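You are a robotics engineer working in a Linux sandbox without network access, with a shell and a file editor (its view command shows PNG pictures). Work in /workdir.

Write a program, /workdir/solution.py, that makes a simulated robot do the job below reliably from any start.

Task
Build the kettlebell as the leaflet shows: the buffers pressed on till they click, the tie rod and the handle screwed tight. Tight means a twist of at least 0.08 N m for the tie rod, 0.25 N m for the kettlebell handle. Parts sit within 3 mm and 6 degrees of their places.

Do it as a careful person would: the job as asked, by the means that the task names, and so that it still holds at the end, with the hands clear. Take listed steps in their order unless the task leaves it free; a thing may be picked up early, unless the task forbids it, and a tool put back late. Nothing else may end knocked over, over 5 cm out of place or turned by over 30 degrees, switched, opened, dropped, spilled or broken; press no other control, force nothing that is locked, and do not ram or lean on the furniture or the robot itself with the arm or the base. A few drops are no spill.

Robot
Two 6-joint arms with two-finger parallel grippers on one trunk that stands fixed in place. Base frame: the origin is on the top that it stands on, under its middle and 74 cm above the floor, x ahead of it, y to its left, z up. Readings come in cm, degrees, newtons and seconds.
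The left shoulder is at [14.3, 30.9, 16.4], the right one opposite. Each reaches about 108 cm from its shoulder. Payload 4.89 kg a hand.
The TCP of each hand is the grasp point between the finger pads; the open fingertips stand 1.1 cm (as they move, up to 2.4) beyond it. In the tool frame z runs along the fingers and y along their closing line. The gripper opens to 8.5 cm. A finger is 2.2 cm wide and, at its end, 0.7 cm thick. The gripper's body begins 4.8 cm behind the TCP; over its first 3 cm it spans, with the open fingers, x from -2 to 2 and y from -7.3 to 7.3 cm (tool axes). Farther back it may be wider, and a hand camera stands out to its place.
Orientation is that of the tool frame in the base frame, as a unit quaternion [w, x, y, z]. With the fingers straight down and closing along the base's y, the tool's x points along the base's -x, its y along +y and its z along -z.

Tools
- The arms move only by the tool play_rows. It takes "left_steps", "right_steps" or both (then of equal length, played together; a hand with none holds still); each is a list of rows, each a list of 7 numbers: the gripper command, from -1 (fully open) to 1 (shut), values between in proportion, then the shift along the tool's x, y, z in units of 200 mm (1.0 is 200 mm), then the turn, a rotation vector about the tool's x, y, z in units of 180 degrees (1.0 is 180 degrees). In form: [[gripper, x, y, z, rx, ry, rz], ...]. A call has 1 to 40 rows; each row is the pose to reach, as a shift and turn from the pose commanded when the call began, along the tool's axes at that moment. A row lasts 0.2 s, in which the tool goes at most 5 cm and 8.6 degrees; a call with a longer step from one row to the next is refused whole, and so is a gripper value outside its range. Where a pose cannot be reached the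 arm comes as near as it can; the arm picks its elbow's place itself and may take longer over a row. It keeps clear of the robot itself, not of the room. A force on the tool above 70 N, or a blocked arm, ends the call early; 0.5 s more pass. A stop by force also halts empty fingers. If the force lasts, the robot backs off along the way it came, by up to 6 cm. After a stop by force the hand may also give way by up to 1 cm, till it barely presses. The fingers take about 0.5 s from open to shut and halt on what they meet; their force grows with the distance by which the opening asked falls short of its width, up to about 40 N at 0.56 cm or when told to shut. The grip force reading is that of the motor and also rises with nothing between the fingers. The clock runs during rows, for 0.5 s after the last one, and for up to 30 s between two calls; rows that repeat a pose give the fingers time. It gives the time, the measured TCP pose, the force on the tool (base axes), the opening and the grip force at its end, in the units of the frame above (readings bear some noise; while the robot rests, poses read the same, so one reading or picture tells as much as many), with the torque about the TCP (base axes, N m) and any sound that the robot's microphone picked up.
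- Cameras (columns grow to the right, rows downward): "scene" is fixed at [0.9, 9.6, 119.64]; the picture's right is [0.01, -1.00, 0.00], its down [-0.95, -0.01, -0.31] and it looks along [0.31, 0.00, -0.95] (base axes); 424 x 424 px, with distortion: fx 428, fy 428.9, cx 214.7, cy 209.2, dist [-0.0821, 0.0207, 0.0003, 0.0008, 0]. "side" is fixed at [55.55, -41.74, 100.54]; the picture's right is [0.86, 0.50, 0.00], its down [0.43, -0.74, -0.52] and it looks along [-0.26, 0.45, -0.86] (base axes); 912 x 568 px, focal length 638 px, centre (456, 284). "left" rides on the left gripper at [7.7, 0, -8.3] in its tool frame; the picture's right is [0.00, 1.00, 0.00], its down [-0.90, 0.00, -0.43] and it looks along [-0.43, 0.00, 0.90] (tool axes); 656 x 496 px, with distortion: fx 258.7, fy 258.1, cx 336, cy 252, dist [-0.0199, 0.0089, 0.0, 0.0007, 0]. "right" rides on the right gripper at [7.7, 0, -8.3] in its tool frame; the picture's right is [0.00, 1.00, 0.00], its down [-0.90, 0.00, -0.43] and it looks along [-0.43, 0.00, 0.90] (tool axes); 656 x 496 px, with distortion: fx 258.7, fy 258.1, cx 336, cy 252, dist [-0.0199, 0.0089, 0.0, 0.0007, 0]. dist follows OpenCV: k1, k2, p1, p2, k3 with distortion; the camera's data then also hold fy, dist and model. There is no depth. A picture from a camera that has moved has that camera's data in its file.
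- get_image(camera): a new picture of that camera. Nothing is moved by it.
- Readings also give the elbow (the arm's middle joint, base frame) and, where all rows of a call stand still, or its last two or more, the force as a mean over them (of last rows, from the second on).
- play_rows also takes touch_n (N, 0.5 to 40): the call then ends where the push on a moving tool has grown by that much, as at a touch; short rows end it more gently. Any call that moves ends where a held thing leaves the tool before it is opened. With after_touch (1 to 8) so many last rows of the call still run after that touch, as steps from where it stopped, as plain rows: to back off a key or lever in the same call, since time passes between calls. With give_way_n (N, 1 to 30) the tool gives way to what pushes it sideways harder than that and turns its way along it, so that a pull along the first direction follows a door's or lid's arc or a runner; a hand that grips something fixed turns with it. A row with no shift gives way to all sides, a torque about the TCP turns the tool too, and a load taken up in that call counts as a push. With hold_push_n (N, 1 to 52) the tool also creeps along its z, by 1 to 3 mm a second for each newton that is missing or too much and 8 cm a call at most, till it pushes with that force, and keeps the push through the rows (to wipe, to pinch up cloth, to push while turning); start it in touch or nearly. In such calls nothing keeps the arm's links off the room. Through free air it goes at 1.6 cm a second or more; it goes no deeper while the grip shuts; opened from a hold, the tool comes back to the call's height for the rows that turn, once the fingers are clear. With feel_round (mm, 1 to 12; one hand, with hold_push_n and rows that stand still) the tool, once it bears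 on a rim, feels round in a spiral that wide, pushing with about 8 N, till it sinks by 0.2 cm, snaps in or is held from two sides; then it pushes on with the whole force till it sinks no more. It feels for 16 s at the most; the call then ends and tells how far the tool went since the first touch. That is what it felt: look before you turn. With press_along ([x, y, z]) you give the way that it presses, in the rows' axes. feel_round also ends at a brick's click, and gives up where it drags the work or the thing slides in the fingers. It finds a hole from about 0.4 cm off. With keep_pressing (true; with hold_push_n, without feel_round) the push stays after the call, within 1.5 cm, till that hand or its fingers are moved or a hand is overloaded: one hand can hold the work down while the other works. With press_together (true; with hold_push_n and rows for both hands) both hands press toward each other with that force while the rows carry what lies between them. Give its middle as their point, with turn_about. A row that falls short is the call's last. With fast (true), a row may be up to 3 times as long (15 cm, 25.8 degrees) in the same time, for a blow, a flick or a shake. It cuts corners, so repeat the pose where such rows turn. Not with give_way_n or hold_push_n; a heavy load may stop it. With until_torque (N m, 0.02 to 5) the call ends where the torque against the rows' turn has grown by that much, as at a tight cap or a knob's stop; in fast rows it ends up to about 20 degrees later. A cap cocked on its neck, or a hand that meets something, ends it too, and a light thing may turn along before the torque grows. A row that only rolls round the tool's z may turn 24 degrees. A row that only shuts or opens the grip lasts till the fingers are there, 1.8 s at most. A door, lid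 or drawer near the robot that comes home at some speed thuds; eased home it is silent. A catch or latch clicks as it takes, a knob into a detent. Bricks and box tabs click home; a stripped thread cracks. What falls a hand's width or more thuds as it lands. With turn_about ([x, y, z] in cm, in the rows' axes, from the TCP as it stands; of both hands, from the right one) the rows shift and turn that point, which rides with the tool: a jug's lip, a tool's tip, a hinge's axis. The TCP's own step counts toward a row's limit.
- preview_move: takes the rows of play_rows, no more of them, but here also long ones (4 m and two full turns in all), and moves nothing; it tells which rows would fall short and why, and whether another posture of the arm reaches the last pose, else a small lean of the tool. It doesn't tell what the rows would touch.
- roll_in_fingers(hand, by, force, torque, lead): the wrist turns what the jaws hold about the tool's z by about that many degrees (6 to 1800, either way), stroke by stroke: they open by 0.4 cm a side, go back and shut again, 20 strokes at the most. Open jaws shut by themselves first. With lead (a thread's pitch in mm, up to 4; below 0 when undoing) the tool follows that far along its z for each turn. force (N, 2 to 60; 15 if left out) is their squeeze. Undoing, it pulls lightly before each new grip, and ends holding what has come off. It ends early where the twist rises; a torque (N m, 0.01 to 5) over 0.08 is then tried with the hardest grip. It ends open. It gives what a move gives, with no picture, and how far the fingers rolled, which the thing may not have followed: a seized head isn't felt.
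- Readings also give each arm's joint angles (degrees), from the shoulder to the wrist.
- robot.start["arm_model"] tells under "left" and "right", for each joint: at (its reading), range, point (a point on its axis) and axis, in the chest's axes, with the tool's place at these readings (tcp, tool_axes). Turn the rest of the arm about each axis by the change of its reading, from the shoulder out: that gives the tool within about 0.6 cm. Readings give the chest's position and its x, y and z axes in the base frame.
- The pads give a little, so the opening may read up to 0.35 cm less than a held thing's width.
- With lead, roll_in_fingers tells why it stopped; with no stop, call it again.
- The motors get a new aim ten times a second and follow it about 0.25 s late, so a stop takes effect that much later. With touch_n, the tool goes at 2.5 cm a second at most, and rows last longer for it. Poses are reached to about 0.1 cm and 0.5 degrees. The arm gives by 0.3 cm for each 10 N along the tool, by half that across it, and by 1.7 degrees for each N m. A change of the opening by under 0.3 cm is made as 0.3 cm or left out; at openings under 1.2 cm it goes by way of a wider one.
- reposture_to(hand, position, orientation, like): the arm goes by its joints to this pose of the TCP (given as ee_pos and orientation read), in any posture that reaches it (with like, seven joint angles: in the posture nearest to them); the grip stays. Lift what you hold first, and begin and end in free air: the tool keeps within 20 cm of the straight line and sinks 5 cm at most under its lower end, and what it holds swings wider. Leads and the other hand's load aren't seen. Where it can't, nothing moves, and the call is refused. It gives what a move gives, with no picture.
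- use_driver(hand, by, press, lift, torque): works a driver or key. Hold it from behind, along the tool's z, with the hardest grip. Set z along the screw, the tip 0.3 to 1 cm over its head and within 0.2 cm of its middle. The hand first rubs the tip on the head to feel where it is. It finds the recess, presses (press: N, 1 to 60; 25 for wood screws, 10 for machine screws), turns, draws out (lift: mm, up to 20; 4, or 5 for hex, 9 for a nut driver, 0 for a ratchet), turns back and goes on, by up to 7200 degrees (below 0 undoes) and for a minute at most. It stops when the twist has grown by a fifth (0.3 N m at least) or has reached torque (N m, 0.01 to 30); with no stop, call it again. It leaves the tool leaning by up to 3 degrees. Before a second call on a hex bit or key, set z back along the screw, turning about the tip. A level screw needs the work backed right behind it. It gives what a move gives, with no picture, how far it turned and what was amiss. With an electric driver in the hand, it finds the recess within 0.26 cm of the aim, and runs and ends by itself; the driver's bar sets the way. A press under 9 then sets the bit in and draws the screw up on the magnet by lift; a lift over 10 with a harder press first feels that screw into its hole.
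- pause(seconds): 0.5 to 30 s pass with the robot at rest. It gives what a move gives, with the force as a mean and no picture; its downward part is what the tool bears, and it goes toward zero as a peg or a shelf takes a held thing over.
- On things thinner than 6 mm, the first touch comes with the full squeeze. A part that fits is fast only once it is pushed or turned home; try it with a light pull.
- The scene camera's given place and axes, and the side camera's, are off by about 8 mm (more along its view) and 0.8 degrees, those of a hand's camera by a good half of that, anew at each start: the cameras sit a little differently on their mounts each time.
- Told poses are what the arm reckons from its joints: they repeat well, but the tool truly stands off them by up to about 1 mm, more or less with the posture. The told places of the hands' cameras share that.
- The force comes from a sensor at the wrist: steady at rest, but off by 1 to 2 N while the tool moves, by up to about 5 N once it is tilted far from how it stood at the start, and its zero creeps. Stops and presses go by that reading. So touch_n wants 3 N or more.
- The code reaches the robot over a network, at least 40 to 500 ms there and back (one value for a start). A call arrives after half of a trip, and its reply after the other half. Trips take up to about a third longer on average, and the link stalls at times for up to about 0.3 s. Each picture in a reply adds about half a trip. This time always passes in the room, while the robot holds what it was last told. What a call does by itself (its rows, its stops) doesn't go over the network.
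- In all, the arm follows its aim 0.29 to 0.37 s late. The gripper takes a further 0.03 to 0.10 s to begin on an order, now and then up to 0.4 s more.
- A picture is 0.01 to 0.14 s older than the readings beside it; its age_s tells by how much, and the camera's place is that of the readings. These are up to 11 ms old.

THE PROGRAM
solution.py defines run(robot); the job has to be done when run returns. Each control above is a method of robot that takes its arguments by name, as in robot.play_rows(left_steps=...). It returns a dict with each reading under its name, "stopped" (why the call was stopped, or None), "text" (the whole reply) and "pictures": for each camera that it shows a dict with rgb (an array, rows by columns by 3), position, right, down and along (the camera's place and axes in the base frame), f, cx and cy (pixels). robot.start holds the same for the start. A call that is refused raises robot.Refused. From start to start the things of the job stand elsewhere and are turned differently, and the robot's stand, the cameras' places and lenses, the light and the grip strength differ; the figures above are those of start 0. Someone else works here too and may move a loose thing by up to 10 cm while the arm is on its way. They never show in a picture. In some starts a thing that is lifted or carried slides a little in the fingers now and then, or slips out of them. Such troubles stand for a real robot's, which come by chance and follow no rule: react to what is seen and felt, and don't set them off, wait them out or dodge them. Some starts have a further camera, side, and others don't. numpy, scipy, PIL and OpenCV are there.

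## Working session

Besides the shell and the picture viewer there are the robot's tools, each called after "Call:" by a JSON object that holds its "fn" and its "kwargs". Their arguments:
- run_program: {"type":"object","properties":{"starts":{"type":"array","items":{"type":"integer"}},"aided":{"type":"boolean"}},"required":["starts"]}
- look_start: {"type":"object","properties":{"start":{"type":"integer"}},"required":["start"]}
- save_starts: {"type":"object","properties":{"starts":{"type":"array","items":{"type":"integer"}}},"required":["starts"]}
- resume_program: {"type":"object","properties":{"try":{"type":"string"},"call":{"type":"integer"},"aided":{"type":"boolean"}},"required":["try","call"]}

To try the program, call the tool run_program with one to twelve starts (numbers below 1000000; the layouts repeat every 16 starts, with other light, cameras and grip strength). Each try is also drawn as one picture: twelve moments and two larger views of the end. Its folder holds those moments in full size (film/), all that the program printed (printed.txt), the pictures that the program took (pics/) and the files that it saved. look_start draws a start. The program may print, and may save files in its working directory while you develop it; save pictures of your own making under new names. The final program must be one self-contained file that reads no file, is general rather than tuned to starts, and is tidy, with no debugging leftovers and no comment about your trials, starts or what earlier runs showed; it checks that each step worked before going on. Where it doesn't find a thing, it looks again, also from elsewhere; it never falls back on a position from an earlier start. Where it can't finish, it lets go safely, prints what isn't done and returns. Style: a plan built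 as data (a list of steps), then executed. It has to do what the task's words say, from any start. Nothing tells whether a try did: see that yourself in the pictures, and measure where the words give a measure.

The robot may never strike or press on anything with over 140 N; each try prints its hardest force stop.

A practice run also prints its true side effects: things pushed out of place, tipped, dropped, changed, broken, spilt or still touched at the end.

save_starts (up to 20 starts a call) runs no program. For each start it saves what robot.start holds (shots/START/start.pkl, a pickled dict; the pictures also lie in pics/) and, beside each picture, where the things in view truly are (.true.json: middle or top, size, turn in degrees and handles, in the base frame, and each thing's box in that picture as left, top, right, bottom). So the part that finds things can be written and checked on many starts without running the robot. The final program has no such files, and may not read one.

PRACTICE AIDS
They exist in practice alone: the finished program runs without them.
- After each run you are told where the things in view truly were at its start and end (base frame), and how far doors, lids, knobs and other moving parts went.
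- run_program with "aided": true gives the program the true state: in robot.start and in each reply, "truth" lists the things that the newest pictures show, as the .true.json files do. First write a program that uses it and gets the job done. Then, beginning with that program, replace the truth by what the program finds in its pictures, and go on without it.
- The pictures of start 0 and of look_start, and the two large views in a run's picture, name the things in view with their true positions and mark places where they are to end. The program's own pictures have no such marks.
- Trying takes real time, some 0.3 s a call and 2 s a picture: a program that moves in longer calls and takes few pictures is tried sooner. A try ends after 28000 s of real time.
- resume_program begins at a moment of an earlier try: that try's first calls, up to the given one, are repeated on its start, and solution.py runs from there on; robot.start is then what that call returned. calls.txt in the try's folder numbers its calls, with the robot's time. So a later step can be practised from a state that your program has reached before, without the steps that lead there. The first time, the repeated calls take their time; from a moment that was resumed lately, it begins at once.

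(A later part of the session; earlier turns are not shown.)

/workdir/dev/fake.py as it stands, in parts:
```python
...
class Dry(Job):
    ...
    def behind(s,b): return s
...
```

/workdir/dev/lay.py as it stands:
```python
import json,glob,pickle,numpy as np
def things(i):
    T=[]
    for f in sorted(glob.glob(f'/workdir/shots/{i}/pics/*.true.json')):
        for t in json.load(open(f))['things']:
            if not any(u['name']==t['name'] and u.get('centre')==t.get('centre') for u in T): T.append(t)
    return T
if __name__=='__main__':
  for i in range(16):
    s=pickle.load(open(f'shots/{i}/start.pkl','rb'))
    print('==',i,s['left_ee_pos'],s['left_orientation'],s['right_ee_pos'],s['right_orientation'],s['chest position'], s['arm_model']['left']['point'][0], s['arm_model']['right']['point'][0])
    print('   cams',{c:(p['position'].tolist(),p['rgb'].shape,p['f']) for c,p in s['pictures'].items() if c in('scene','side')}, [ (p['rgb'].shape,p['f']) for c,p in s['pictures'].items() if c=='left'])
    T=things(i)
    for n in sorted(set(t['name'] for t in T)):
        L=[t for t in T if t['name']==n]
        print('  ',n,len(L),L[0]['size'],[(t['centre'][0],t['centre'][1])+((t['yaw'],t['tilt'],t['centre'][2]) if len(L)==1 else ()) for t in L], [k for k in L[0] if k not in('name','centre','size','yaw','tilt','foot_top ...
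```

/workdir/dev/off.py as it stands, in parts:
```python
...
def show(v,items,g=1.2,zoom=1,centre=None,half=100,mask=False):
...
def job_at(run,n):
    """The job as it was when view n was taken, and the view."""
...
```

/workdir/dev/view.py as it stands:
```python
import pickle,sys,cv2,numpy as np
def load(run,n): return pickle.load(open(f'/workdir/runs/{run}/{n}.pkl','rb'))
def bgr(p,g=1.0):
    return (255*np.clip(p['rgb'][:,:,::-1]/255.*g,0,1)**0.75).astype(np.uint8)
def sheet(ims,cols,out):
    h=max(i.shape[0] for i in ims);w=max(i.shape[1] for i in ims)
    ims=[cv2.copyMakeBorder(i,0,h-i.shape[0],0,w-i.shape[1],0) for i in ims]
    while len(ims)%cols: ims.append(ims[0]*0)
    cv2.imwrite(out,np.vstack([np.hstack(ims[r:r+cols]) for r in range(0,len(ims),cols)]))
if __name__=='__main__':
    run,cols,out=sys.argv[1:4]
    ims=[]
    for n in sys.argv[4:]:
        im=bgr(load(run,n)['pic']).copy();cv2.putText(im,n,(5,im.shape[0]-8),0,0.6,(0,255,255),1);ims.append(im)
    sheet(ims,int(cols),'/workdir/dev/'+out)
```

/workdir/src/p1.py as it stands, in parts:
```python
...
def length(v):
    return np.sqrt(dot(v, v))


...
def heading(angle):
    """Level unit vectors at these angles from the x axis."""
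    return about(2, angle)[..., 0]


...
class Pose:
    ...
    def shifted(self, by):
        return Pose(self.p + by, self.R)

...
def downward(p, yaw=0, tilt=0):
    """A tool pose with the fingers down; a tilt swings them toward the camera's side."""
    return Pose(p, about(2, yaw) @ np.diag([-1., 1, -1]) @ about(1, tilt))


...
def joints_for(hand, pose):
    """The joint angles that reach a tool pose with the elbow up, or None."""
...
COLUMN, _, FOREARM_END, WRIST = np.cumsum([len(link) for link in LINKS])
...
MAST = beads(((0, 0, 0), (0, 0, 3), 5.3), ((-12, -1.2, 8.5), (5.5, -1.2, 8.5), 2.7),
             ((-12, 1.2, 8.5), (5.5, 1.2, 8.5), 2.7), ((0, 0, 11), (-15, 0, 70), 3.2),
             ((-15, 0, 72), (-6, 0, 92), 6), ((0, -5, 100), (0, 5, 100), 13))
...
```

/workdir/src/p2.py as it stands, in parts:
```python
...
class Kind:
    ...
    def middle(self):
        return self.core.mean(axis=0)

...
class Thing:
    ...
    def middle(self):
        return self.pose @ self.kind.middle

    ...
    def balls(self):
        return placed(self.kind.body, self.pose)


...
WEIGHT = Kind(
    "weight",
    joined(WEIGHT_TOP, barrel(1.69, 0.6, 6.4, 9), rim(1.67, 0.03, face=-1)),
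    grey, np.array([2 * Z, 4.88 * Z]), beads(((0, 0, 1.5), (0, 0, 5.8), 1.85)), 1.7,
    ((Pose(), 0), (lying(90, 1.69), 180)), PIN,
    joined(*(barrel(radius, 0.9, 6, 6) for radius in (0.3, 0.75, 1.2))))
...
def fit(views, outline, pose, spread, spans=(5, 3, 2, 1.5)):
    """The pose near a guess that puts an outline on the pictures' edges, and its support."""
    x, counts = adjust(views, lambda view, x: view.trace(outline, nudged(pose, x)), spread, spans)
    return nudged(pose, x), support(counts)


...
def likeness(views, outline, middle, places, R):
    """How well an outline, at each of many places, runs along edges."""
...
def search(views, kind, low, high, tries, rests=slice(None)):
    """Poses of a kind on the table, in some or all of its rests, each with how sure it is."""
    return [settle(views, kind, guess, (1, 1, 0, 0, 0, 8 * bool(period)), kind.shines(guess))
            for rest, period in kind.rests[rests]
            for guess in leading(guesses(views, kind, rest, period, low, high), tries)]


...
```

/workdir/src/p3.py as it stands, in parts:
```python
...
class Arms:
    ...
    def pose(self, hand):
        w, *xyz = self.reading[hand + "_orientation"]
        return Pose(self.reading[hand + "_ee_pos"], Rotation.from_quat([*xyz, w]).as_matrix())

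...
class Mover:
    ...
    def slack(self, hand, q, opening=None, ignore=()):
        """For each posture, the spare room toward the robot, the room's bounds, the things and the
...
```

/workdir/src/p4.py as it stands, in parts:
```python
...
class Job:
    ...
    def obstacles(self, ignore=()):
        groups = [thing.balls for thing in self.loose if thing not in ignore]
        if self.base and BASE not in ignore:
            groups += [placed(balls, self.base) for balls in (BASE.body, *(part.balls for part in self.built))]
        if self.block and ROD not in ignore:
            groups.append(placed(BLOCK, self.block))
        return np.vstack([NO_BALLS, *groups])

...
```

```bash
cd /workdir && awk '/===== insert_weight \(5/{f=1} f' runs/025_start30/log.txt | grep -v -E "^\s*#[0-9]+ t[0-9]+ [LR] [0-9]+r  |NoWay|adjust|LOOK|^\s*= " | cut -c1-170 | head -130
```

```text
===== insert_weight (5,) call 213
> bring weight [ 2.05 -3.55  2.4 ] [300, 480] f
  > take right weight<[37.41 26.11  1.69] yaw 45.1 lean 90.0> rank 75 False
    > refind right weight<[37.41 26.11  1.69] yaw 45.1 lean 90.0>
      settle [0.08 0.01 0.  ] 0.57
    #219 t360 R 7r {'touch_n': 5} [34.   29.58  2.74] y-44.6 l15.1 w5.61 F[0.2 0.3 0.3] T[-0.03  0.09  0.02]  
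    settle [0. 0. 0.] 0.00
  > put_down right []
    #225 t371 R 6r {'touch_n': 8} [40.54 30.02  4.76] y-0.4 l15.2 w3.36 F[ 0.3  0.5 -5.2] T[-0.06  0.14  0.02]  
    #226 t373 R 9r {'touch_n': 4} [40.55 30.06  2.74] y-0.4 l15.2 w3.36 F[ 1.   0.2 -2.7] T[0.   0.3  0.01] stopped in row 9 (right hand): the force on the tool changed b
  > take right weight<[45.44 30.    1.69] yaw 90.0 lean 90.0> rank 45 False
    > refind right weight<[45.44 30.    1.69] yaw 90.0 lean 90.0>
      settle [-0.04  0.69  0.  ] 0.05
      ! Setback the weight is not where it was
    ! Setback the weight is not where it was
  ! Setback the weight is not where it was
> recover [42.   30.    1.69]
  > look_round [42.   30.    1.69]
    > looks_at [42.   30.    1.69]
    > scan [v59, v60, v61] [28. 16.] [56. 44.]
      search weight [52.5 15.9]0.22 [39.7 31.4]0.31 [38.6 30.7]0.60 [52.4 17.1]0.38 [50.  17.8]0.21
    > scan [v59, v60, v61] [16.  4.] [68. 56.]
> bring weight [ 2.05 -3.55  2.4 ] [300, 480] f
  > take right weight<[45.46 30.57  1.69] yaw 89.3 lean 90.0> rank 45 False
    > refind right weight<[45.46 30.57  1.69] yaw 89.3 lean 90.0>
      settle [0.09 0.07 0.  ] 0.10
      ! Setback the weight is not where it was
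    ! Setback the weight is not where it was
  ! Setback the weight is not where it was
> recover [42.02 30.61  1.69]
  > look_round [42.02 30.61  1.69]
    > looks_at [42.02 30.61  1.69]
    > scan [v63, v64, v65] [28.02 16.61] [56.02 44.61]
      search weight [39.5 31.6]0.33 [38.6 31.1]0.57 [52.3 17.6]0.33
    > scan [v63, v64, v65] [16.02  4.61] [68.02 56.61]
      search weight [21.4 13.3]0.25 [64.   8.7]0.38 [52.5 15. ]0.27 [18.9  8.8]0.28 [55.8  5.6]0.31 [38.6 31.1]0.57 [30.  52.6]0.42 [30.2  1.6]0.43 [40.   7.9]0.43
> bring weight [ 2.05 -3.55  2.4 ] [300, 480] f
  > take left weight<[33.82  7.46  1.69] yaw 148.7 lean 90.0> rank 235 True
    > refind left weight<[33.82  7.46  1.69] yaw 148.7 lean 90.0>
      settle [-0.03 -1.2   0.  ] 0.34
      ! Setback the weight is not where it was
    ! Setback the weight is not where it was
  ! Setback the weight is not where it was
> recover [32.03  4.52  1.69]
  > look_round [32.03  4.52  1.69]
    > looks_at [32.03  4.52  1.69]
    search base [37.2 -3.2]0.81
    > scan [v67, v68, v69] [18.03 -9.48] [46.03 18.52]
      search weight [20.   8.4]0.27 [41.4 17.2]0.24 [31.5 -0.5]0.33 [30.2  1.9]0.43 [31.7  4.7]0.35 [35.4  6.6]0.25 [38.3  6.7]0.26
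    > scan [v67, v68, v69] [  6.03 -21.48] [58.03 30.52]
      search weight [ 54.4 -15. ]0.34 [56.6  5.5]0.24 [16.  -7.4]0.22 [20.   8.4]0.27 [ 56.6 -11. ]0.33 [38.5 30.9]0.43 [ 52.1 -17.4]0.30 [ 50.  -11.3]0.29 [ 43.1 -19.2]0
    > looks_at [37.22 -3.25  0.  ]
    > scan_aloft [v70, v71, v72] [ 27.22 -13.25] [47.22  6.75]
      aloft weight [38.5 -6.1  4.2]l5:0.43 [35.7 -0.4  7.9]l0:0.49 [38.5 -6.   5.6]l3:0.35 [35.1 -5.8  7.8]l1:0.42
      aloft weight [36.1 -0.8  5.6]l22:0.58 [39.3  2.1  5.6]l28:0.56 [37.7  0.6  5.8]l29:0.59 [32.2 -1.2  5.8]l34:0.59
    > survey 
      search base [37.2 -3.3]0.76
      > scan [v73, v74, v75, v76, v77, v78]
        search shell [ 41.4 -30.1]0.76 [ 38. -27.]0.27
        search handle [ 16.3 -51.4]0.61 [ 5.1 45. ]0.27
        search tie rod [ 30.4 -18.6]0.60 [41.   1.5]0.32 [36.5  2.2]0.29 [36.4 -9. ]0.31 [31.5 -0.6]0.25
        search buffer [ 36.6 -15.1]0.88 [17.7  8.8]0.85 [15.2  2.7]0.82 [ 13.2 -11.1]0.80 [ 34.5 -42.3]0.73 [ 27.8 -38.7]0.79
        search weight [-0.9 -3.5]0.30 [-1.   3.2]0.34 [ 54.5 -14.9]0.32 [14.9  3.5]0.26
      > scan [v73, v74, v75, v76, v77, v78]
        search weight [38.6 30.6]0.62 [ 17.8 -54.7]0.23 [31.5  2.9]0.40 [ 37.  -13.3]0.37 [29.7 -1.5]0.39
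      > looks_at [ 34 -14]
      > scan [v84, v85, v86] [ 18 -30] [50  2]
        search weight [18.4 -0.7]0.28 [ 46.  -21.2]0.29 [ 31.  -16.7]0.34 [ 31.6 -29.6]0.30 [27.6 -9.2]0.22 [ 37.7 -13.3]0.30 [29.4 -5.9]0.32 [31.3 -9.7]0.29
      > looks_at [16 36]
      > scan [v87] [ 0 20] [32 52]
        search weight [12.2 43.3]0.33 [11.4 39.6]0.27 [ 7.1 35.8]0.34 [13.  47.4]0.29 [ 8.2 29. ]0.22 [13.1 48.2]0.23 [ 5.2 23.4]0.28
      > looks_at [42 46]
      > scan [v88, v89] [26 30] [58 62]
        search weight [39.7 31.6]0.37 [31.  56.8]0.27 [36.4 30.9]0.33 [38.6 30.6]0.66 [52.2 52. ]0.39 [46.7 51.7]0.37 [45.2 52.2]0.37 [42.1 51.7]0.37
      > looks_at [ 14 -28]
      > scan [v90, v91, v92] [ -2 -44] [ 30 -12]
        search weight [  3.1 -36.6]0.37 [  8.2 -36.6]0.32 [ 12. -39.]0.43 [ 11.6 -35.9]0.39 [ 25.6 -35.8]0.36 [ 28.  -15.6]0.23 [ 13.8 -35.6]0.33 [  7.6 -33.8]0.32
      > looks_at [10 12]
      > scan [v93, v94, v95] [-6 -4] [26 28]
        search weight [-0.5  3.5]0.38 [2.6 2.9]0.35 [15.4  8.4]0.22 [-2.6  6.9]0.27 [13.5  4.1]0.25 [0.4 5.3]0.21 [6.  4.5]0.23 [-3.5  3.6]0.21
      > looks_at [ 44 -42]
      > scan [v96, v97, v98] [ 28 -58] [ 60 -26]
        search weight [ 35.1 -38. ]0.31 [ 29.9 -55.4]0.31 [ 30.6 -38.5]0.25 [ 36.5 -40.8]0.29 [ 49.8 -35.4]0.21 [ 28.2 -49.7]0.38 [ 28.2 -46.7]0.44 [ 26.7 -58. ]0.32
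    > scan_aloft [v67, v68, v69] [18.03 -9.48] [46.03 18.52]
> bring weight [ 2.05 -3.55  2.4 ] [300, 480] f
  > take right weight<[ 28.18 -46.68   1.69] yaw 3.7 lean 90.0> rank 232 True
    > refind right weight<[ 28.18 -46.68   1.69] yaw 3.7 lean 90.0>
      settle [-1.09 -0.1   0.  ] 0.43
      ! Setback the weight lies otherwise than was thought
    ! Setback the weight lies otherwise than was thought
  ! Setback the weight lies otherwise than was thought
> recover None
> bring weight [ 2.05 -3.55  2.4 ] [300, 480] f
  > shove [weight<[ 27.08 -46.78   1.69] yaw -2.4 lean 90.0>]
  ! Setback the weight is out of reach
> recover [ 26.94 -50.22   1.69]
  > look_round [ 26.94 -50.22   1.69]
    > looks_at [ 26.94 -50.22   1.69]
    > scan [v100, v101, v102] [ 12.94 -64.22] [ 40.94 -36.22]
      search handle [ 16.4 -51.3]0.93 [ 12.9 -41.9]0.34 [ 15.9 -46.6]0.39 [ 16.9 -43.8]0.35
      search buffer [ 27.9 -38.7]0.93 [ 34.6 -42.3]0.93 [ 33.8 -42.5]0.45 [ 27.6 -39.3]0.41
      search weight [ 23.4 -49.7]0.38 [ 26.6 -51.2]0.36 [ 34.8 -41.6]0.27 [ 18.5 -51.7]0.34 [ 24.6 -39.4]0.28 [ 18.7 -47.7]0.30 [ 26.6 -48.5]0.41 [ 26.5 -46.2]0.38
    > scan [v100, v101, v102] [  0.94 -76.22] [ 52.94 -24.22]
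      search weight [ 23.4 -49.7]0.38 [  9.  -47.1]0.29 [ 11.5 -44.4]0.28 [ 26.6 -51.2]0.36 [ 12.1 -40.5]0.29 [ 18.7 -47.7]0.30 [ 26.6 -48.5]0.41 [ 26.5 -46.2]0.38 [ 46.9
> bring weight [ 2.05 -3.55  2.4 ] [300, 480] f
  > take right weight<[ 46.91 -62.24   1.69] yaw 88.5 lean 90.0> rank 75 False
    > refind right weight<[ 46.91 -62.24   1.69] yaw 88.5 lean 90.0>
      settle [-1.21 -0.46  0.  ] 0.32
      ! Setback the weight is not where it was
    ! Setback the weight is not where it was
  ! Setback the weight is not where it was
> recover [ 50.35 -62.33   1.69]
  > look_round [ 50.35 -62.33   1.69]
    > looks_at [ 50.35 -62.33   1.69]
    > scan [v104, v105, v106] [ 36.35 -76.33] [ 64.35 -48.33]
      search weight [ 63.5 -59.9]0.25 [ 37.  -59.9]0.28 [ 46.4 -62. ]0.38 [ 59.3 -62.2]0.37 [ 32.9 -63.1]0.33
    > scan [v104, v105, v106] [ 24.35 -88.33] [ 76.35 -36.33]
      search weight [ 32.1 -44. ]0.32 [ 37.6 -47. ]0.26 [ 25.8 -48.8]0.33 [ 24.2 -57.5]0.29 [ 34.3 -37.8]0.33 [ 28.1 -53.3]0.47 [ 26.2 -55.5]0.39 [ 20.4 -48.7]0.27 [ 69.1
> bring weight [ 2.05 -3.55  2.4 ] [300, 480] f
  > shove [weight<[ 28.1  -53.26   1.69] yaw 173.6 lean 90.0>]
  ! Setback the weight is out of reach
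> recover [ 28.49 -49.84   1.69]
  > look_round [ 28.49 -49.84   1.69]
    > looks_at [ 28.49 -49.84   1.69]
    > scan [v107, v108, v109] [ 14.49 -63.84] [ 42.49 -35.84]
      search handle [ 16.4 -51.3]0.91 [ 16.9 -46.3]0.35 [ 14.6 -41.9]0.34 [ 16.3 -43.7]0.35
      search buffer [ 34.6 -42.2]0.93 [ 27.9 -38.7]0.93 [ 33.8 -42.5]0.43 [ 27.6 -39.4]0.44
      search weight [ 23.3 -48.5]0.24 [ 23.3 -50.8]0.38 [ 26.5 -52.9]0.36 [ 18.4 -51.4]0.35 [ 30.9 -40.3]0.25 [ 18.  -55.3]0.22 [ 26.6 -50.1]0.47 [ 18.3 -47.2]0.28 [ 26.7
    > scan [v107, v108, v109] [  2.49 -75.84] [ 54.49 -23.84]
      search weight [ 23.3 -48.5]0.24 [ 23.3 -50.8]0.38 [ 26.5 -52.9]0.36 [  9.  -47.2]0.29 [ 11.9 -40.1]0.36 [ 18.  -55.3]0.22 [ 26.6 -50.1]0.47 [ 18.3 -47.2]0.28 [ 26.7
```

```bash
cd /workdir/dev && grep -n "refind" -A1 ../runs/025_start30/log.txt | grep -A1 "lean 90" | grep LOOK | head -4; cat > w4.py <<'E'
from off import *
ims=[]
for run,n in (('025_start23',79),('025_start23',83),('025_start30',58),('025_start30',62)):
    job,v=job_at(run,n);t=[t for t in job.loose if t.kind is WEIGHT][-1];w=v.behind(job.obstacles([t]))
    p,s=fit([w],WEIGHT.outline,t.pose,(1,1,0,0,0,8));print(run,n,s,likeness([w],WEIGHT.sheen,WEIGHT.middle,p.p[None],p.R),v.tools[v.hand].p)
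    ims.append(show(w,[(WEIGHT.outline,p)],zoom=2.5,centre=t.middle,half=85,mask=True))
cv2.imwrite('a.png',np.hstack(ims))
E
python3 w4.py
```

```text
447-      #217 LOOK v56 right
469-      #233 LOOK v58 right
500-      #245 LOOK v62 right
531-      #256 LOOK v66 left
025_start23 79 0.6231884057971014 [0.167] [50.96 38.04 13.76]
025_start23 83 0.5942028985507246 [0.167] [50.96 38.16 13.89]
025_start30 58 0.48 [0.047] [28.94 30.16 13.67]
025_start30 62 0.7297297297297297 [0.062] [28.9  30.86 13.68]
```

View /workdir/dev/a.png

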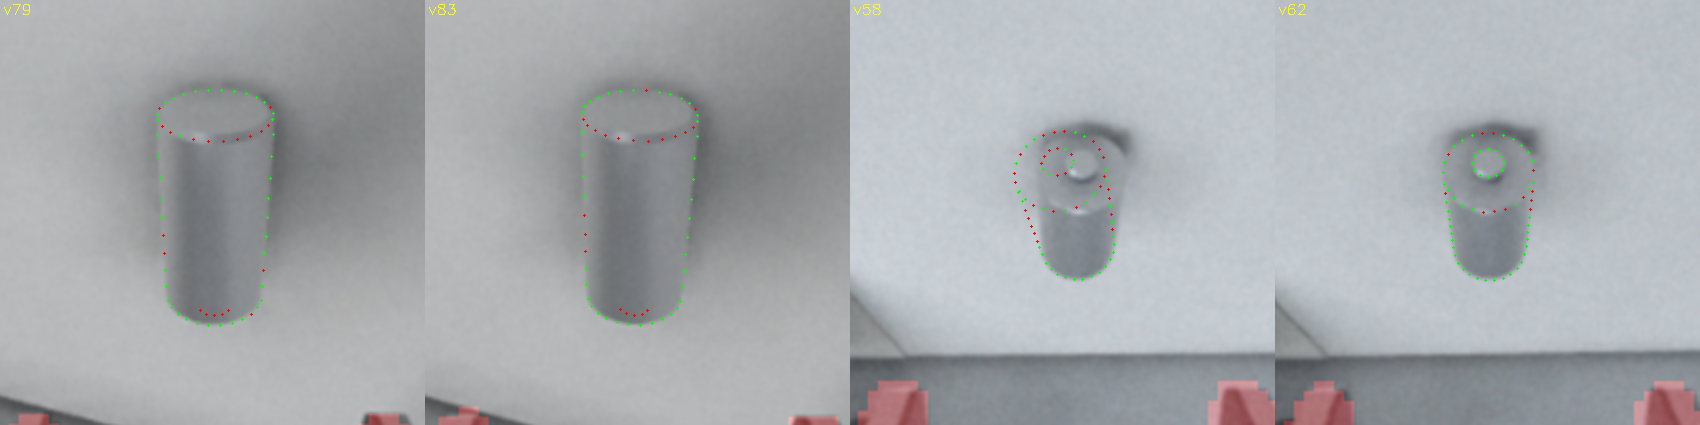

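```bash
cd /workdir/dev && cat > w5.py <<'E'
from off import *
import re
for d in sorted(glob.glob('/workdir/runs/0[12][7-9]_*')+glob.glob('/workdir/runs/02[0-5]_*')):
    try: L=[l.strip() for l in open(d+'/log.txt')]
    except: continue
    for i,l in enumerate(L):
        if re.match(r'> refind \w+ weight.*lean 90',l):
            m=re.search(r'LOOK v(\d+)',L[i+1])
            if not m: continue
            try: job,v=job_at(d.split('/')[-1],int(m[1]))
            except Exception as e: continue
            xy=np.array(re.search(r'<\[(.*?)\]',l)[1].split(),float)
            t=min(job.loose,key=lambda t:length(t.pose.p-xy));w=v.behind(job.obstacles([t]))
            best=(0,0,0)
            for st in [0 * Z, *(0.7 * heading(np.arange(0, 360, 60))), *(1.3 * heading(np.arange(30, 390, 30)))]:
                p,s=fit([w],WEIGHT.outline,t.pose.shifted(st),(1,1,0,0,0,8))
                if s>best[0]+.04: best=(s,likeness([w],WEIGHT.sheen,WEIGHT.middle,p.p[None],p.R)[0],length(p@WEIGHT.middle-t.middle))
            prev=next(x for x in L[:i][::-1] if x.startswith('search weight') or x.startswith('> put_down'))
            sc=max([float(s) for a,s in re.findall(r'\[([^\]]*)\](\d\.\d\d)',prev) if min(length(np.array(a.split(),float)-q[:2]) for q in (xy,(t.pose@WEIGHT.flip).p))<1],default=-1)
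            print(d[-11:],m[1],t.middle.round(1),'search',sc,'plain %.2f sheen %.2f moved %.1f'%best,L[i+2][-5:],'FAIL' if any(x.startswith('!') for x in L[i+2:i+6]) else '')
E
python3 w5.py
```

```text
/019_start0 56 [34.1 34.2  1.7] search 0.51 plain 0.57 sheen 0.35 moved 0.3 8 45] 
/019_start0 57 [34.4 34.2  1.7] search 0.51 plain 0.56 sheen 0.34 moved 0.1 7 31] 
/019_start1 56 [44.5 39.6  1.7] search -1 plain 0.60 sheen 0.27 moved 0.3 8 38] FAIL
/019_start1 57 [44.3 39.3  1.7] search -1 plain 0.64 sheen 0.43 moved 0.2 8 40] 
/019_start1 58 [44.3 39.4  1.7] search -1 plain 0.49 sheen 0.32 moved 0.1 7 28] 
/019_start3 60 [47.2 11.7  1.7] search 0.58 plain 0.79 sheen 0.14 moved 0.3 9 53] 
/019_start3 61 [47.5 11.8  1.7] search 0.58 plain 0.49 sheen 0.00 moved 0.4 0 16] 
/019_start3 62 [41.  16.   1.7] search -1 plain 0.77 sheen 0.36 moved 0.2 6 57] 
/019_start3 63 [40.9 15.9  1.7] search -1 plain 0.69 sheen 0.01 moved 0.1 4 49] 
/019_start3 78 [47.2 19.6  1.7] search 0.63 plain 0.69 sheen 0.10 moved 0.3 6 51] FAIL
/019_start3 79 [47.5 19.7  1.7] search 0.63 plain 0.73 sheen 0.39 moved 0.3 7 40] 
/019_start3 80 [47.3 19.6  1.7] search 0.63 plain 0.48 sheen 0.18 moved 0.0 1 32] 
/019_start3 81 [41.  13.   1.7] search -1 plain 0.52 sheen 0.51 moved 0.8 8 29] 
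/019_start3 82 [41.  12.9  1.7] search -1 plain 0.66 sheen 0.39 moved 0.7 7 13] FAIL
/019_start3 96 [41.4 12.3  1.7] search 0.64 plain 0.67 sheen 0.32 moved 0.1 7 37] 
/019_start3 97 [41.3 12.2  1.7] search 0.64 plain 0.55 sheen 0.02 moved 0.0 1 38] 
/019_start3 98 [38.  19.   1.7] search -1 plain 0.67 sheen 0.42 moved 0.1 8 52] 
/019_start3 99 [38.1 19.1  1.7] search -1 plain 0.53 sheen 0.48 moved 0.1 7 28] 
/022_start1 59 [40.3 37.4  1.7] search 0.58 plain 0.66 sheen 0.29 moved 0.1  0.42 
/022_start6 58 [37.4  8.1  1.7] search 0.48 plain 0.57 sheen 0.33 moved 0.1  0.40 
/022_start6 60 [38.  18.   1.7] search -1 plain 0.45 sheen 0.45 moved 0.2  0.44 
025_start23 65 [24.3 20.6  1.7] search -1 plain 0.56 sheen 0.41 moved 0.0  0.51 
025_start23 67 [34.  14.   1.7] search -1 plain 0.49 sheen 0.39 moved 0.1  0.51 
025_start23 69 [30.  18.   1.7] search -1 plain 0.55 sheen 0.50 moved 0.5  0.55 
025_start23 71 [34.  18.   1.7] search -1 plain 0.60 sheen 0.47 moved 0.3  0.60 
025_start23 73 [38.  14.   1.7] search -1 plain 0.72 sheen 0.38 moved 0.1  0.61 
025_start23 79 [52.6 38.9  1.7] search -1 plain 0.62 sheen 0.17 moved 0.1  0.23 FAIL
025_start23 83 [52.6 38.9  1.7] search 0.57 plain 0.59 sheen 0.17 moved 0.0  0.22 FAIL
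025_start23 181 [11.1 25.6  1.7] search 0.42 plain 0.00 sheen 0.00 moved 0.0  0.00 FAIL
025_start29 56 [28.8 29.1  1.7] search -1 plain 0.57 sheen 0.54 moved 0.4  0.57 
025_start30 56 [35.  28.5  1.7] search -1 plain 0.68 sheen 0.38 moved 0.1  0.57 
025_start30 58 [42.  30.   1.7] search -1 plain 0.80 sheen 0.06 moved 0.7  0.05 FAIL
025_start30 62 [42.  30.6  1.7] search 0.6 plain 0.73 sheen 0.06 moved 0.1  0.10 FAIL
025_start30 66 [32.   4.5  1.7] search 0.43 plain 0.43 sheen 0.32 moved 1.3  0.34 FAIL
025_start30 99 [ 28.4 -50.1   1.7] search 0.44 plain 0.49 sheen 0.39 moved 1.5  0.43 FAIL
025_start30 103 [ 50.4 -62.3   1.7] search 0.45 plain 0.42 sheen 0.35 moved 1.3  0.32 FAIL
025_start30 110 [ 52.2 -62.4   1.7] search 0.42 plain 0.43 sheen 0.20 moved 1.3  0.27 FAIL
025_start30 114 [ 55.8 -62.    1.7] search 0.43 plain 0.39 sheen 0.26 moved 0.1  0.22 FAIL
025_start30 132 [42.  30.6  1.7] search 0.71 plain 0.64 sheen 0.39 moved 0.1  0.55 
```

```bash
cd /workdir && grep -n -B42 "Traceback" runs/025_start23/log.txt | cut -c1-170 | awk '!/NoWay/ || c++<4'; grep -c NoWay runs/025_start23/log.txt; sed -n '/===== insert_weight (3/,/===== insert_weight (5/p' runs/025_start23/log.txt | grep -E "=====|> take|> put_down|left the tool|> look_round|> shove" | cut -c1-150
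```

```text
1413-      NoWay left <[ 15.34 -15.92  28.  ] yaw -140.0 lean 180.0> the other arm cannot make way
1414-      NoWay right <[15.34  4.65 28.  ] yaw 140.0 lean 180.0> the other arm cannot make way
1415-      NoWay left <[11.6  -5.63 28.  ] yaw 180.0 lean 180.0> the other arm cannot make way
1416-      NoWay right <[12.57 -0.16 28.  ] yaw 160.0 lean 180.0> the other arm cannot make way
1423-      #653 t1549 R 20r  [11.75 23.98 27.53] y-49.0 l1.4 w5.6 F[-0.1 -0.6  1.7] T[ 0.11 -0.01  0.02]  
1425-      #654 t1550 R 11r  [11.75 23.98 27.53] y-49.0 l1.4 w5.6 F[-0.1 -0.5  1.8] T[0.1  0.   0.02]  
1427-      #655 t1551 R 12r  [11.75 23.98 27.53] y-49.0 l1.4 w5.6 F[-0.1 -0.6  1.6] T[ 0.11 -0.01  0.02]  
1429-      #656 t1552 R 14r  [11.75 23.98 27.53] y-49.0 l1.4 w5.6 F[ 0.1 -0.5  1.8] T[0.09 0.02 0.02]  
1447-      #657 t1572 R 14r  [11.75 23.98 27.53] y-49.0 l1.4 w5.6 F[ 0.  -0.6  1.5] T[0.11 0.01 0.02]  
1450-      = []  (98.9s)
1451-    > scan_aloft [] [ 17.6  -15.63] [37.6   4.37]
1452-      ! ValueError need at least one array to concatenate
1453-    ! ValueError need at least one array to concatenate
1454-  ! ValueError need at least one array to concatenate
1455:Traceback (most recent call last):
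198
===== insert_weight (3,) call 160
  > take left weight<[47.6  36.86  0.  ] yaw 0.0 lean 0.0> rank 0 False
    #169 t297 L 6r  [47.6  36.83 18.68] y-0.0 l0.3 w0.0 F[-0.2 -0.1 -0.4] T[ 0.   -0.03 -0.02] stopped in row 6 (left hand): the held thing left the t
  > look_round [47.6  36.83 18.68]
  > take right weight<[11.64 27.63  0.  ] yaw 0.0 lean 0.0> rank 15 False
  > put_down right []
  > take right weight<[26. 26.  0.] yaw -15.1 lean 0.0> rank 0 False
  #204 t364 R 9r  [26.84  7.14 22.84] y103.2 l0.3 w0.0 F[0.5 0.7 0.3] T[-0.11  0.08  0.  ] stopped in row 5 (right hand): the held thing left the tool
  > look_round [26.84  7.14 22.84]
  > take left weight<[51.77 21.95  0.  ] yaw 0.0 lean 0.0> rank 15 False
  > put_down left []
  > take left weight<[42. 18.  0.] yaw -14.9 lean 0.0> rank 0 False
===== insert_weight (4,) call 252
  > take right weight<[26.33 17.77  1.69] yaw 35.4 lean 90.0> rank 75 False
  > put_down right []
  > take right weight<[36.98 12.28  1.69] yaw 60.0 lean 90.0> rank 75 False
  > put_down right []
  > take right weight<[32.98 16.28  1.69] yaw 60.0 lean 90.0> rank 75 False
  > put_down right []
  > take right weight<[36.98 16.28  1.69] yaw 60.0 lean 90.0> rank 75 False
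  > put_down right []
  > take right weight<[40.98 12.28  1.69] yaw 60.0 lean 90.0> rank 45 False
  > put_down right []
  > take right weight<[34. 30.  0.] yaw 0.2 lean 0.0> rank 0 False
===== insert_weight (5,) call 348
```

```bash
cd /workdir && sed -n 1290,1450p runs/025_start23/log.txt | cut -c1-175 | grep -v "NoWay.*other arm\|adjust\|search" | head -70; tail -3 runs/025_start23/calls.txt | cut -c1-400
```

```text
      #627 t1446 R 16r  [11.75 23.98 27.52] y-49.0 l1.4 w5.6 F[ 0.1 -0.6  2. ] T[0.1  0.01 0.02]  
      NoWay right <[18.65 28.3  28.  ] yaw 20.0 lean 180.0> the arm fell short
      #628 t1446 R 17r  [11.75 23.98 27.53] y-49.0 l1.4 w5.6 F[ 0.  -0.5  1.8] T[0.1  0.   0.02]  
      NoWay right <[17.26 30.71 28.  ] yaw 40.0 lean 180.0> the arm fell short
      #629 t1448 R 19r  [11.75 23.98 27.52] y-49.0 l1.4 w5.6 F[ 0.  -0.5  1.6] T[ 0.09 -0.01  0.02]  
      NoWay right <[15.13 32.49 28.  ] yaw 60.0 lean 180.0> the arm fell short
      #630 t1454 R 17r  [11.75 23.98 27.53] y-49.0 l1.4 w5.6 F[ 0.  -0.7  1.7] T[0.12 0.01 0.01]  
      NoWay right <[26.16 31.04 28.  ] yaw 20.0 lean 180.0> the arm fell short
      #631 t1455 R 18r  [11.75 23.98 27.53] y-49.0 l1.4 w5.6 F[ 0.  -0.3  1.7] T[0.07 0.   0.02]  
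      NoWay right <[23.38 35.85 28.  ] yaw 40.0 lean 180.0> the arm fell short
      #632 t1462 R 3r  [11.75 23.98 27.53] y-49.0 l1.4 w5.6 F[ 0.2 -0.7  2. ] T[0.14 0.03 0.02]  
      NoWay right <[12.66 24.28 28.  ] yaw 140.0 lean 180.0> the arm fell short
      #633 t1462 R 5r  [11.75 23.98 27.53] y-49.0 l1.4 w5.6 F[ 0.1 -0.7  1.9] T[0.11 0.01 0.02]  
      NoWay right <[13.01 24.88 28.  ] yaw 160.0 lean 180.0> the arm fell short
      #634 t1463 R 8r  [11.75 23.98 27.53] y-49.0 l1.4 w5.6 F[ 0.2 -0.7  2. ] T[0.13 0.02 0.02]  
      NoWay right <[13.13 25.57 28.  ] yaw 180.0 lean 180.0> the arm fell short
      #635 t1464 R 10r  [11.75 23.98 27.53] y-49.0 l1.4 w5.6 F[ 0.  -0.5  1.9] T[0.1  0.   0.02]  
      NoWay right <[13.01 26.25 28.  ] yaw -160.0 lean 180.0> the arm fell short
      #636 t1465 R 13r  [11.75 23.98 27.53] y-49.0 l1.4 w5.6 F[ 0.1 -0.6  1.7] T[0.1  0.02 0.02]  
      NoWay right <[12.66 26.85 28.  ] yaw -140.0 lean 180.0> the arm fell short
      #637 t1466 L 2r  [24.85  4.26 59.94] y98.4 l0.2 w8.52 F[ 1.1  0.2 -0.2] T[-0.01  0.15  0.  ]  
      #638 t1467 R 18r  [11.75 23.98 27.53] y-49.0 l1.4 w5.6 F[ 0.1 -0.5  1.9] T[0.09 0.02 0.02]  
      NoWay right <[11.48 27.54 28.  ] yaw -100.0 lean 180.0> the arm fell short
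      #639 t1471 R 18r  [11.75 23.98 27.53] y-49.0 l1.4 w5.6 F[ 0.2 -0.5  1.7] T[0.09 0.03 0.02]  
      NoWay right <[ 9.74 17.69 28.  ] yaw -100.0 lean 180.0> the arm fell short
      #640 t1472 R 20r  [11.75 23.98 27.53] y-49.0 l1.4 w5.6 F[ 0.1 -0.5  1.8] T[0.09 0.01 0.02]  
      NoWay right <[12.52 17.69 28.  ] yaw -80.0 lean 180.0> the arm fell short
      #641 t1473 R 11r  [11.75 23.98 27.53] y-49.0 l1.4 w5.6 F[ 0.  -0.6  2. ] T[0.11 0.01 0.02]  
      NoWay right <[15.13 18.64 28.  ] yaw -60.0 lean 180.0> the arm fell short
      #642 t1474 R 13r  [11.75 23.98 27.53] y-49.0 l1.4 w5.6 F[ 0.2 -0.6  1.9] T[0.11 0.02 0.02]  
      NoWay right <[17.26 20.42 28.  ] yaw -40.0 lean 180.0> the arm fell short
      #643 t1475 R 14r  [11.75 23.98 27.52] y-49.0 l1.4 w5.6 F[-0.1 -0.6  2. ] T[ 0.11 -0.01  0.02]  
      NoWay right <[18.65 22.83 28.  ] yaw -20.0 lean 180.0> the arm fell short
      #644 t1476 R 18r  [11.75 23.98 27.53] y-49.0 l1.4 w5.6 F[ 0.1 -0.5  1.9] T[0.1  0.01 0.02]  
      NoWay right <[ 8.35  9.81 28.  ] yaw -100.0 lean 180.0> the arm fell short
      #645 t1477 R 10r  [11.75 23.98 27.53] y-49.0 l1.4 w5.6 F[ 0.  -0.5  1.9] T[0.09 0.   0.02]  
      NoWay right <[13.91  9.81 28.  ] yaw -80.0 lean 180.0> the arm fell short
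      #646 t1478 R 11r  [11.75 23.98 27.53] y-49.0 l1.4 w5.6 F[ 0.2 -0.7  2. ] T[0.12 0.04 0.02]  
      NoWay right <[19.13 11.71 28.  ] yaw -60.0 lean 180.0> the arm fell short
      #647 t1479 R 13r  [11.75 23.98 27.53] y-49.0 l1.4 w5.6 F[ 0.  -0.4  2. ] T[0.08 0.   0.02]  
      NoWay right <[23.38 15.28 28.  ] yaw -40.0 lean 180.0> the arm fell short
      #648 t1480 R 14r  [11.75 23.98 27.53] y-49.0 l1.4 w5.6 F[ 0.  -0.4  2. ] T[0.08 0.01 0.02]  
      NoWay right <[26.16 20.09 28.  ] yaw -20.0 lean 180.0> the arm fell short
      = []  (15.3s)
    > scan [] [-2.87 11.57] [25.13 39.57]
      =  missing [buffer, weight] (0.0s)
    > scan [] [-14.87  -0.43] [37.13 51.57]
      =  missing [buffer, weight] (0.0s)
    > looks_at [27.6  -5.63  0.  ]
      #649 t1494 R 17r  [11.75 23.98 27.53] y-49.0 l1.4 w5.6 F[ 0.2 -0.6  1.9] T[0.11 0.03 0.02]  
      NoWay right <[25.72 -6.32 28.  ] yaw 20.0 lean 180.0> the arm fell short
      #650 t1508 R 16r  [11.75 23.98 27.53] y-49.0 l1.4 w5.6 F[ 0.1 -0.5  1.9] T[0.09 0.02 0.02]  
      NoWay right <[35.12 -2.9  28.  ] yaw 20.0 lean 180.0> the arm fell short
      #651 t1509 R 6r  [11.75 23.98 27.53] y-49.0 l1.4 w5.6 F[ 0.1 -0.6  1.9] T[0.11 0.02 0.01]  
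      NoWay right <[24.82 10.12 28.  ] yaw 100.0 lean 180.0> the arm fell short
      #652 t1518 R 16r  [11.75 23.98 27.53] y-49.0 l1.4 w5.6 F[ 0.2 -0.6  1.7] T[0.11 0.04 0.01]  
      NoWay right <[42.64 -0.16 28.  ] yaw 20.0 lean 180.0> the arm fell short
      #653 t1549 R 20r  [11.75 23.98 27.53] y-49.0 l1.4 w5.6 F[-0.1 -0.6  1.7] T[ 0.11 -0.01  0.02]  
      NoWay right <[27.25 -3.66 28.  ] yaw -80.0 lean 180.0> the arm fell short
      #654 t1550 R 11r  [11.75 23.98 27.53] y-49.0 l1.4 w5.6 F[-0.1 -0.5  1.8] T[0.1  0.   0.02]  
      NoWay right <[26.6 -3.9 28. ] yaw -60.0 lean 180.0> the arm fell short
      #655 t1551 R 12r  [11.75 23.98 27.53] y-49.0 l1.4 w5.6 F[-0.1 -0.6  1.6] T[ 0.11 -0.01  0.02]  
      NoWay right <[26.07 -4.35 28.  ] yaw -40.0 lean 180.0> the arm fell short
      #656 t1552 R 14r  [11.75 23.98 27.53] y-49.0 l1.4 w5.6 F[ 0.1 -0.5  1.8] T[0.09 0.02 0.02]  
      NoWay right <[25.72 -4.95 28.  ] yaw -20.0 lean 180.0> the arm fell short
      #657 t1572 R 14r  [11.75 23.98 27.53] y-49.0 l1.4 w5.6 F[ 0.  -0.6  1.5] T[0.11 0.01 0.02]  
      NoWay right <[ 42.64 -11.1   28.  ] yaw -20.0 lean 180.0> the arm fell short
      = []  (98.9s)
655 1550.8 s play_rows
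656 1551.8 s play_rows
657 1572.2 s play_rows
```

View /workdir/runs/025_start23/film.png

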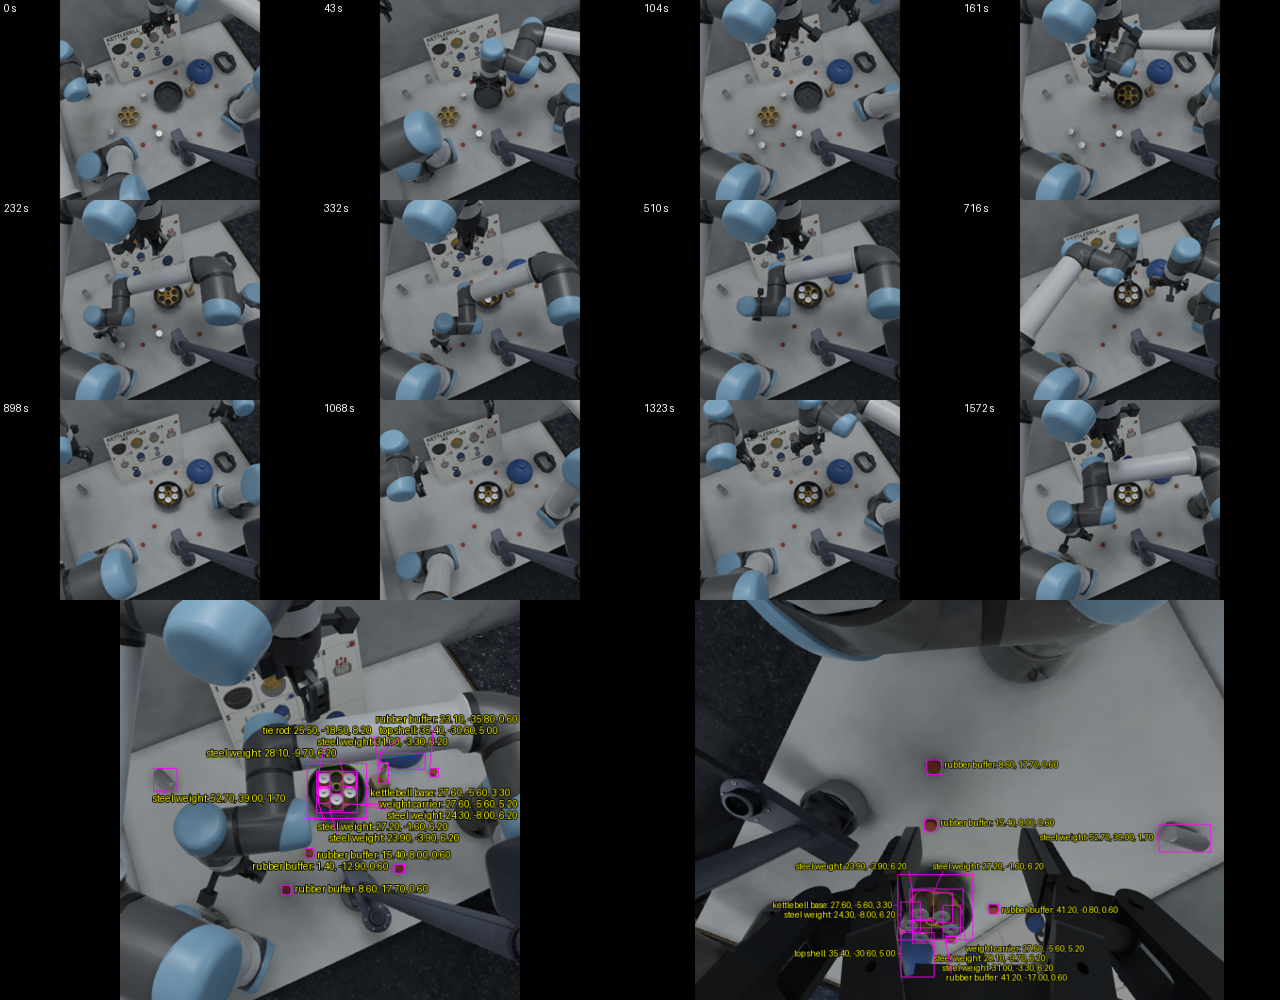

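```bash
cd /workdir && grep -n "11.75 23.98" runs/025_start23/log.txt | head -1; sed -n 1255,1290p runs/025_start23/log.txt | cut -c1-250 | grep -v "NoWay.*other arm\|adjust\|search"; grep -h "PREVIEW" runs/025*/log.txt | cut -c1-260 | head; grep -c "arm fell short" runs/0[12]*/log.txt | grep -v ":0"
```

```text
1288:      #626 t1444 R 19r  [11.75 23.98 27.53] y-49.0 l1.4 w5.6 F[ 0.  -0.6  1.8] T[0.12 0.   0.02]  
        #616 t1427 L 7r  [23.52 33.23 28.02] y160.1 l0.3 w8.52 F[ 1.7 -1.1  0. ] T[0.18 0.22 0.01]  
        #617 LOOK v180 left
        = [v179, v180]  (0.4s)
      > scan [v179, v180] [ 0 20] [32 52]
        =  missing [] (2.3s)
      =   (75.8s)
    > scan_aloft [v158, v159, v160] [ 13.62 -19.63] [41.62  8.37]
      =  missing [] (0.0s)
    =   (129.4s)
  =   (129.4s)
> bring weight [ 2.05 -3.55  2.4 ] [300, 480] f
  #618 t1432 L 11r  [34.   10.29 59.89] y113.5 l0.2 w8.52 F[0.4 0.7 0.9] T[-0.1   0.05  0.02]  
  #619 t1435 R 13r  [23.58 29.52 13.7 ] y17.0 l45.1 w8.52 F[ 1.4 -2.8 -0.6] T[ 0.34  0.22 -0.28]  
  > take right weight<[ 7.84 24.54  1.69] yaw 107.3 lean 90.0> rank 45 False
    #621 t1437 R 2r  [23.69 29.49 13.69] y17.0 l45.1 w5.6 F[ 1.7 -3.2 -0.1] T[ 0.39  0.21 -0.32]  
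    > refind right weight<[ 7.84 24.54  1.69] yaw 107.3 lean 90.0>
      #622 LOOK v181 right
      settle [0. 0. 0.] 0.00
      ! Setback the weight is not where it was
    ! Setback the weight is not where it was
  ! Setback the weight is not where it was
> recover [11.13 25.57  1.69]
  > look_round [11.13 25.57  1.69]
    > looks_at [11.13 25.57  1.69]
      #623 t1438 L 4r  [24.82  4.26 59.95] y98.4 l0.2 w8.52 F[ 1.4  0.  -0.2] T[0.01 0.19 0.01]  
      #624 t1442 R 15r  [11.85 23.94 27.56] y-76.6 l1.7 w5.6 F[ 0.2 -0.4  1.3] T[0.08 0.03 0.01]  
      NoWay right <[11.48 23.6  28.  ] yaw 100.0 lean 180.0> the arm fell short
      #625 t1443 R 20r  [11.74 23.98 27.53] y-58.2 l1.3 w5.6 F[ 0.6 -0.2  1. ] T[0.06 0.1  0.01]  
      NoWay right <[ 9.6  24.28 28.  ] yaw 40.0 lean 180.0> the arm fell short
      #626 t1444 R 19r  [11.75 23.98 27.53] y-49.0 l1.4 w5.6 F[ 0.  -0.6  1.8] T[0.12 0.   0.02]  
      NoWay right <[10.13 23.83 28.  ] yaw 60.0 lean 180.0> the arm fell short
runs/025_start23/log.txt:33
```

```bash
cd /workdir/dev && cat > w6.py <<'E'
from off import *
job,v=job_at('025_start23',181)
L=downward((24.82,4.26,59.95),98.4);ql=joints_for('left',L);print(ql)
for p,y in (((11.85,23.94,27.56),-76.6),((11.75,23.98,27.53),-49),((11.48,23.6,28),-80)):
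    q=joints_for('right',downward(p,y));print(q,job.mover.slack('right',q[None]))
    A=job.mover.balls('right',q,5.6)[0];B=job.mover.balls('left',ql,8.5)[0]
    for name,C in (('left',B),('mast',MAST)):
        G=cdist(A[COLUMN:,:3],C[:,:3])-A[COLUMN:,3:]-C[:,3];i,j=np.unravel_index(G.argmin(),G.shape);print('  ',name,G.min().round(1),i+COLUMN,A[i+COLUMN],j,C[j])
print(COLUMN,FOREARM_END,WRIST)
E
python3 w6.py
```

```text
[ 44.969   0.003  49.896  49.899  90.    143.369]
[ 73.252  21.884  74.086  95.97   90.    149.852] [[11.052 38.323 37.664 20.1   22.017 19.163 15.573]]
   left 2.2 25 [18.738  2.759 52.628  4.3  ] 50 [20.421  2.903 59.436  0.55 ]
   mast 13.5 18 [ -4.756 -22.22   55.837   6.5  ] 33 [-11.25   0.    55.25   3.2 ]
[ 73.346  21.933  74.062  95.995  90.    122.346] [[10.129 38.719 37.741 21.295 22.006 19.167 15.543]]
   left 2.2 25 [18.674  2.811 52.601  4.3  ] 50 [20.421  2.903 59.436  0.55 ]
   mast 13.4 18 [ -4.779 -22.206  55.824   6.5  ] 33 [-11.25   0.    55.25   3.2 ]
[ 73.48   21.295  74.265  95.56   90.    153.48 ] [[11.376 38.868 37.979 20.413 21.99  19.173 16.013]]
   left 1.9 25 [18.451  2.441 53.008  4.3  ] 50 [20.421  2.903 59.436  0.55 ]
   mast 13.8 18 [ -4.951 -22.653  55.998   6.5  ] 33 [-11.25   0.    55.25   3.2 ]
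5 31 34
```

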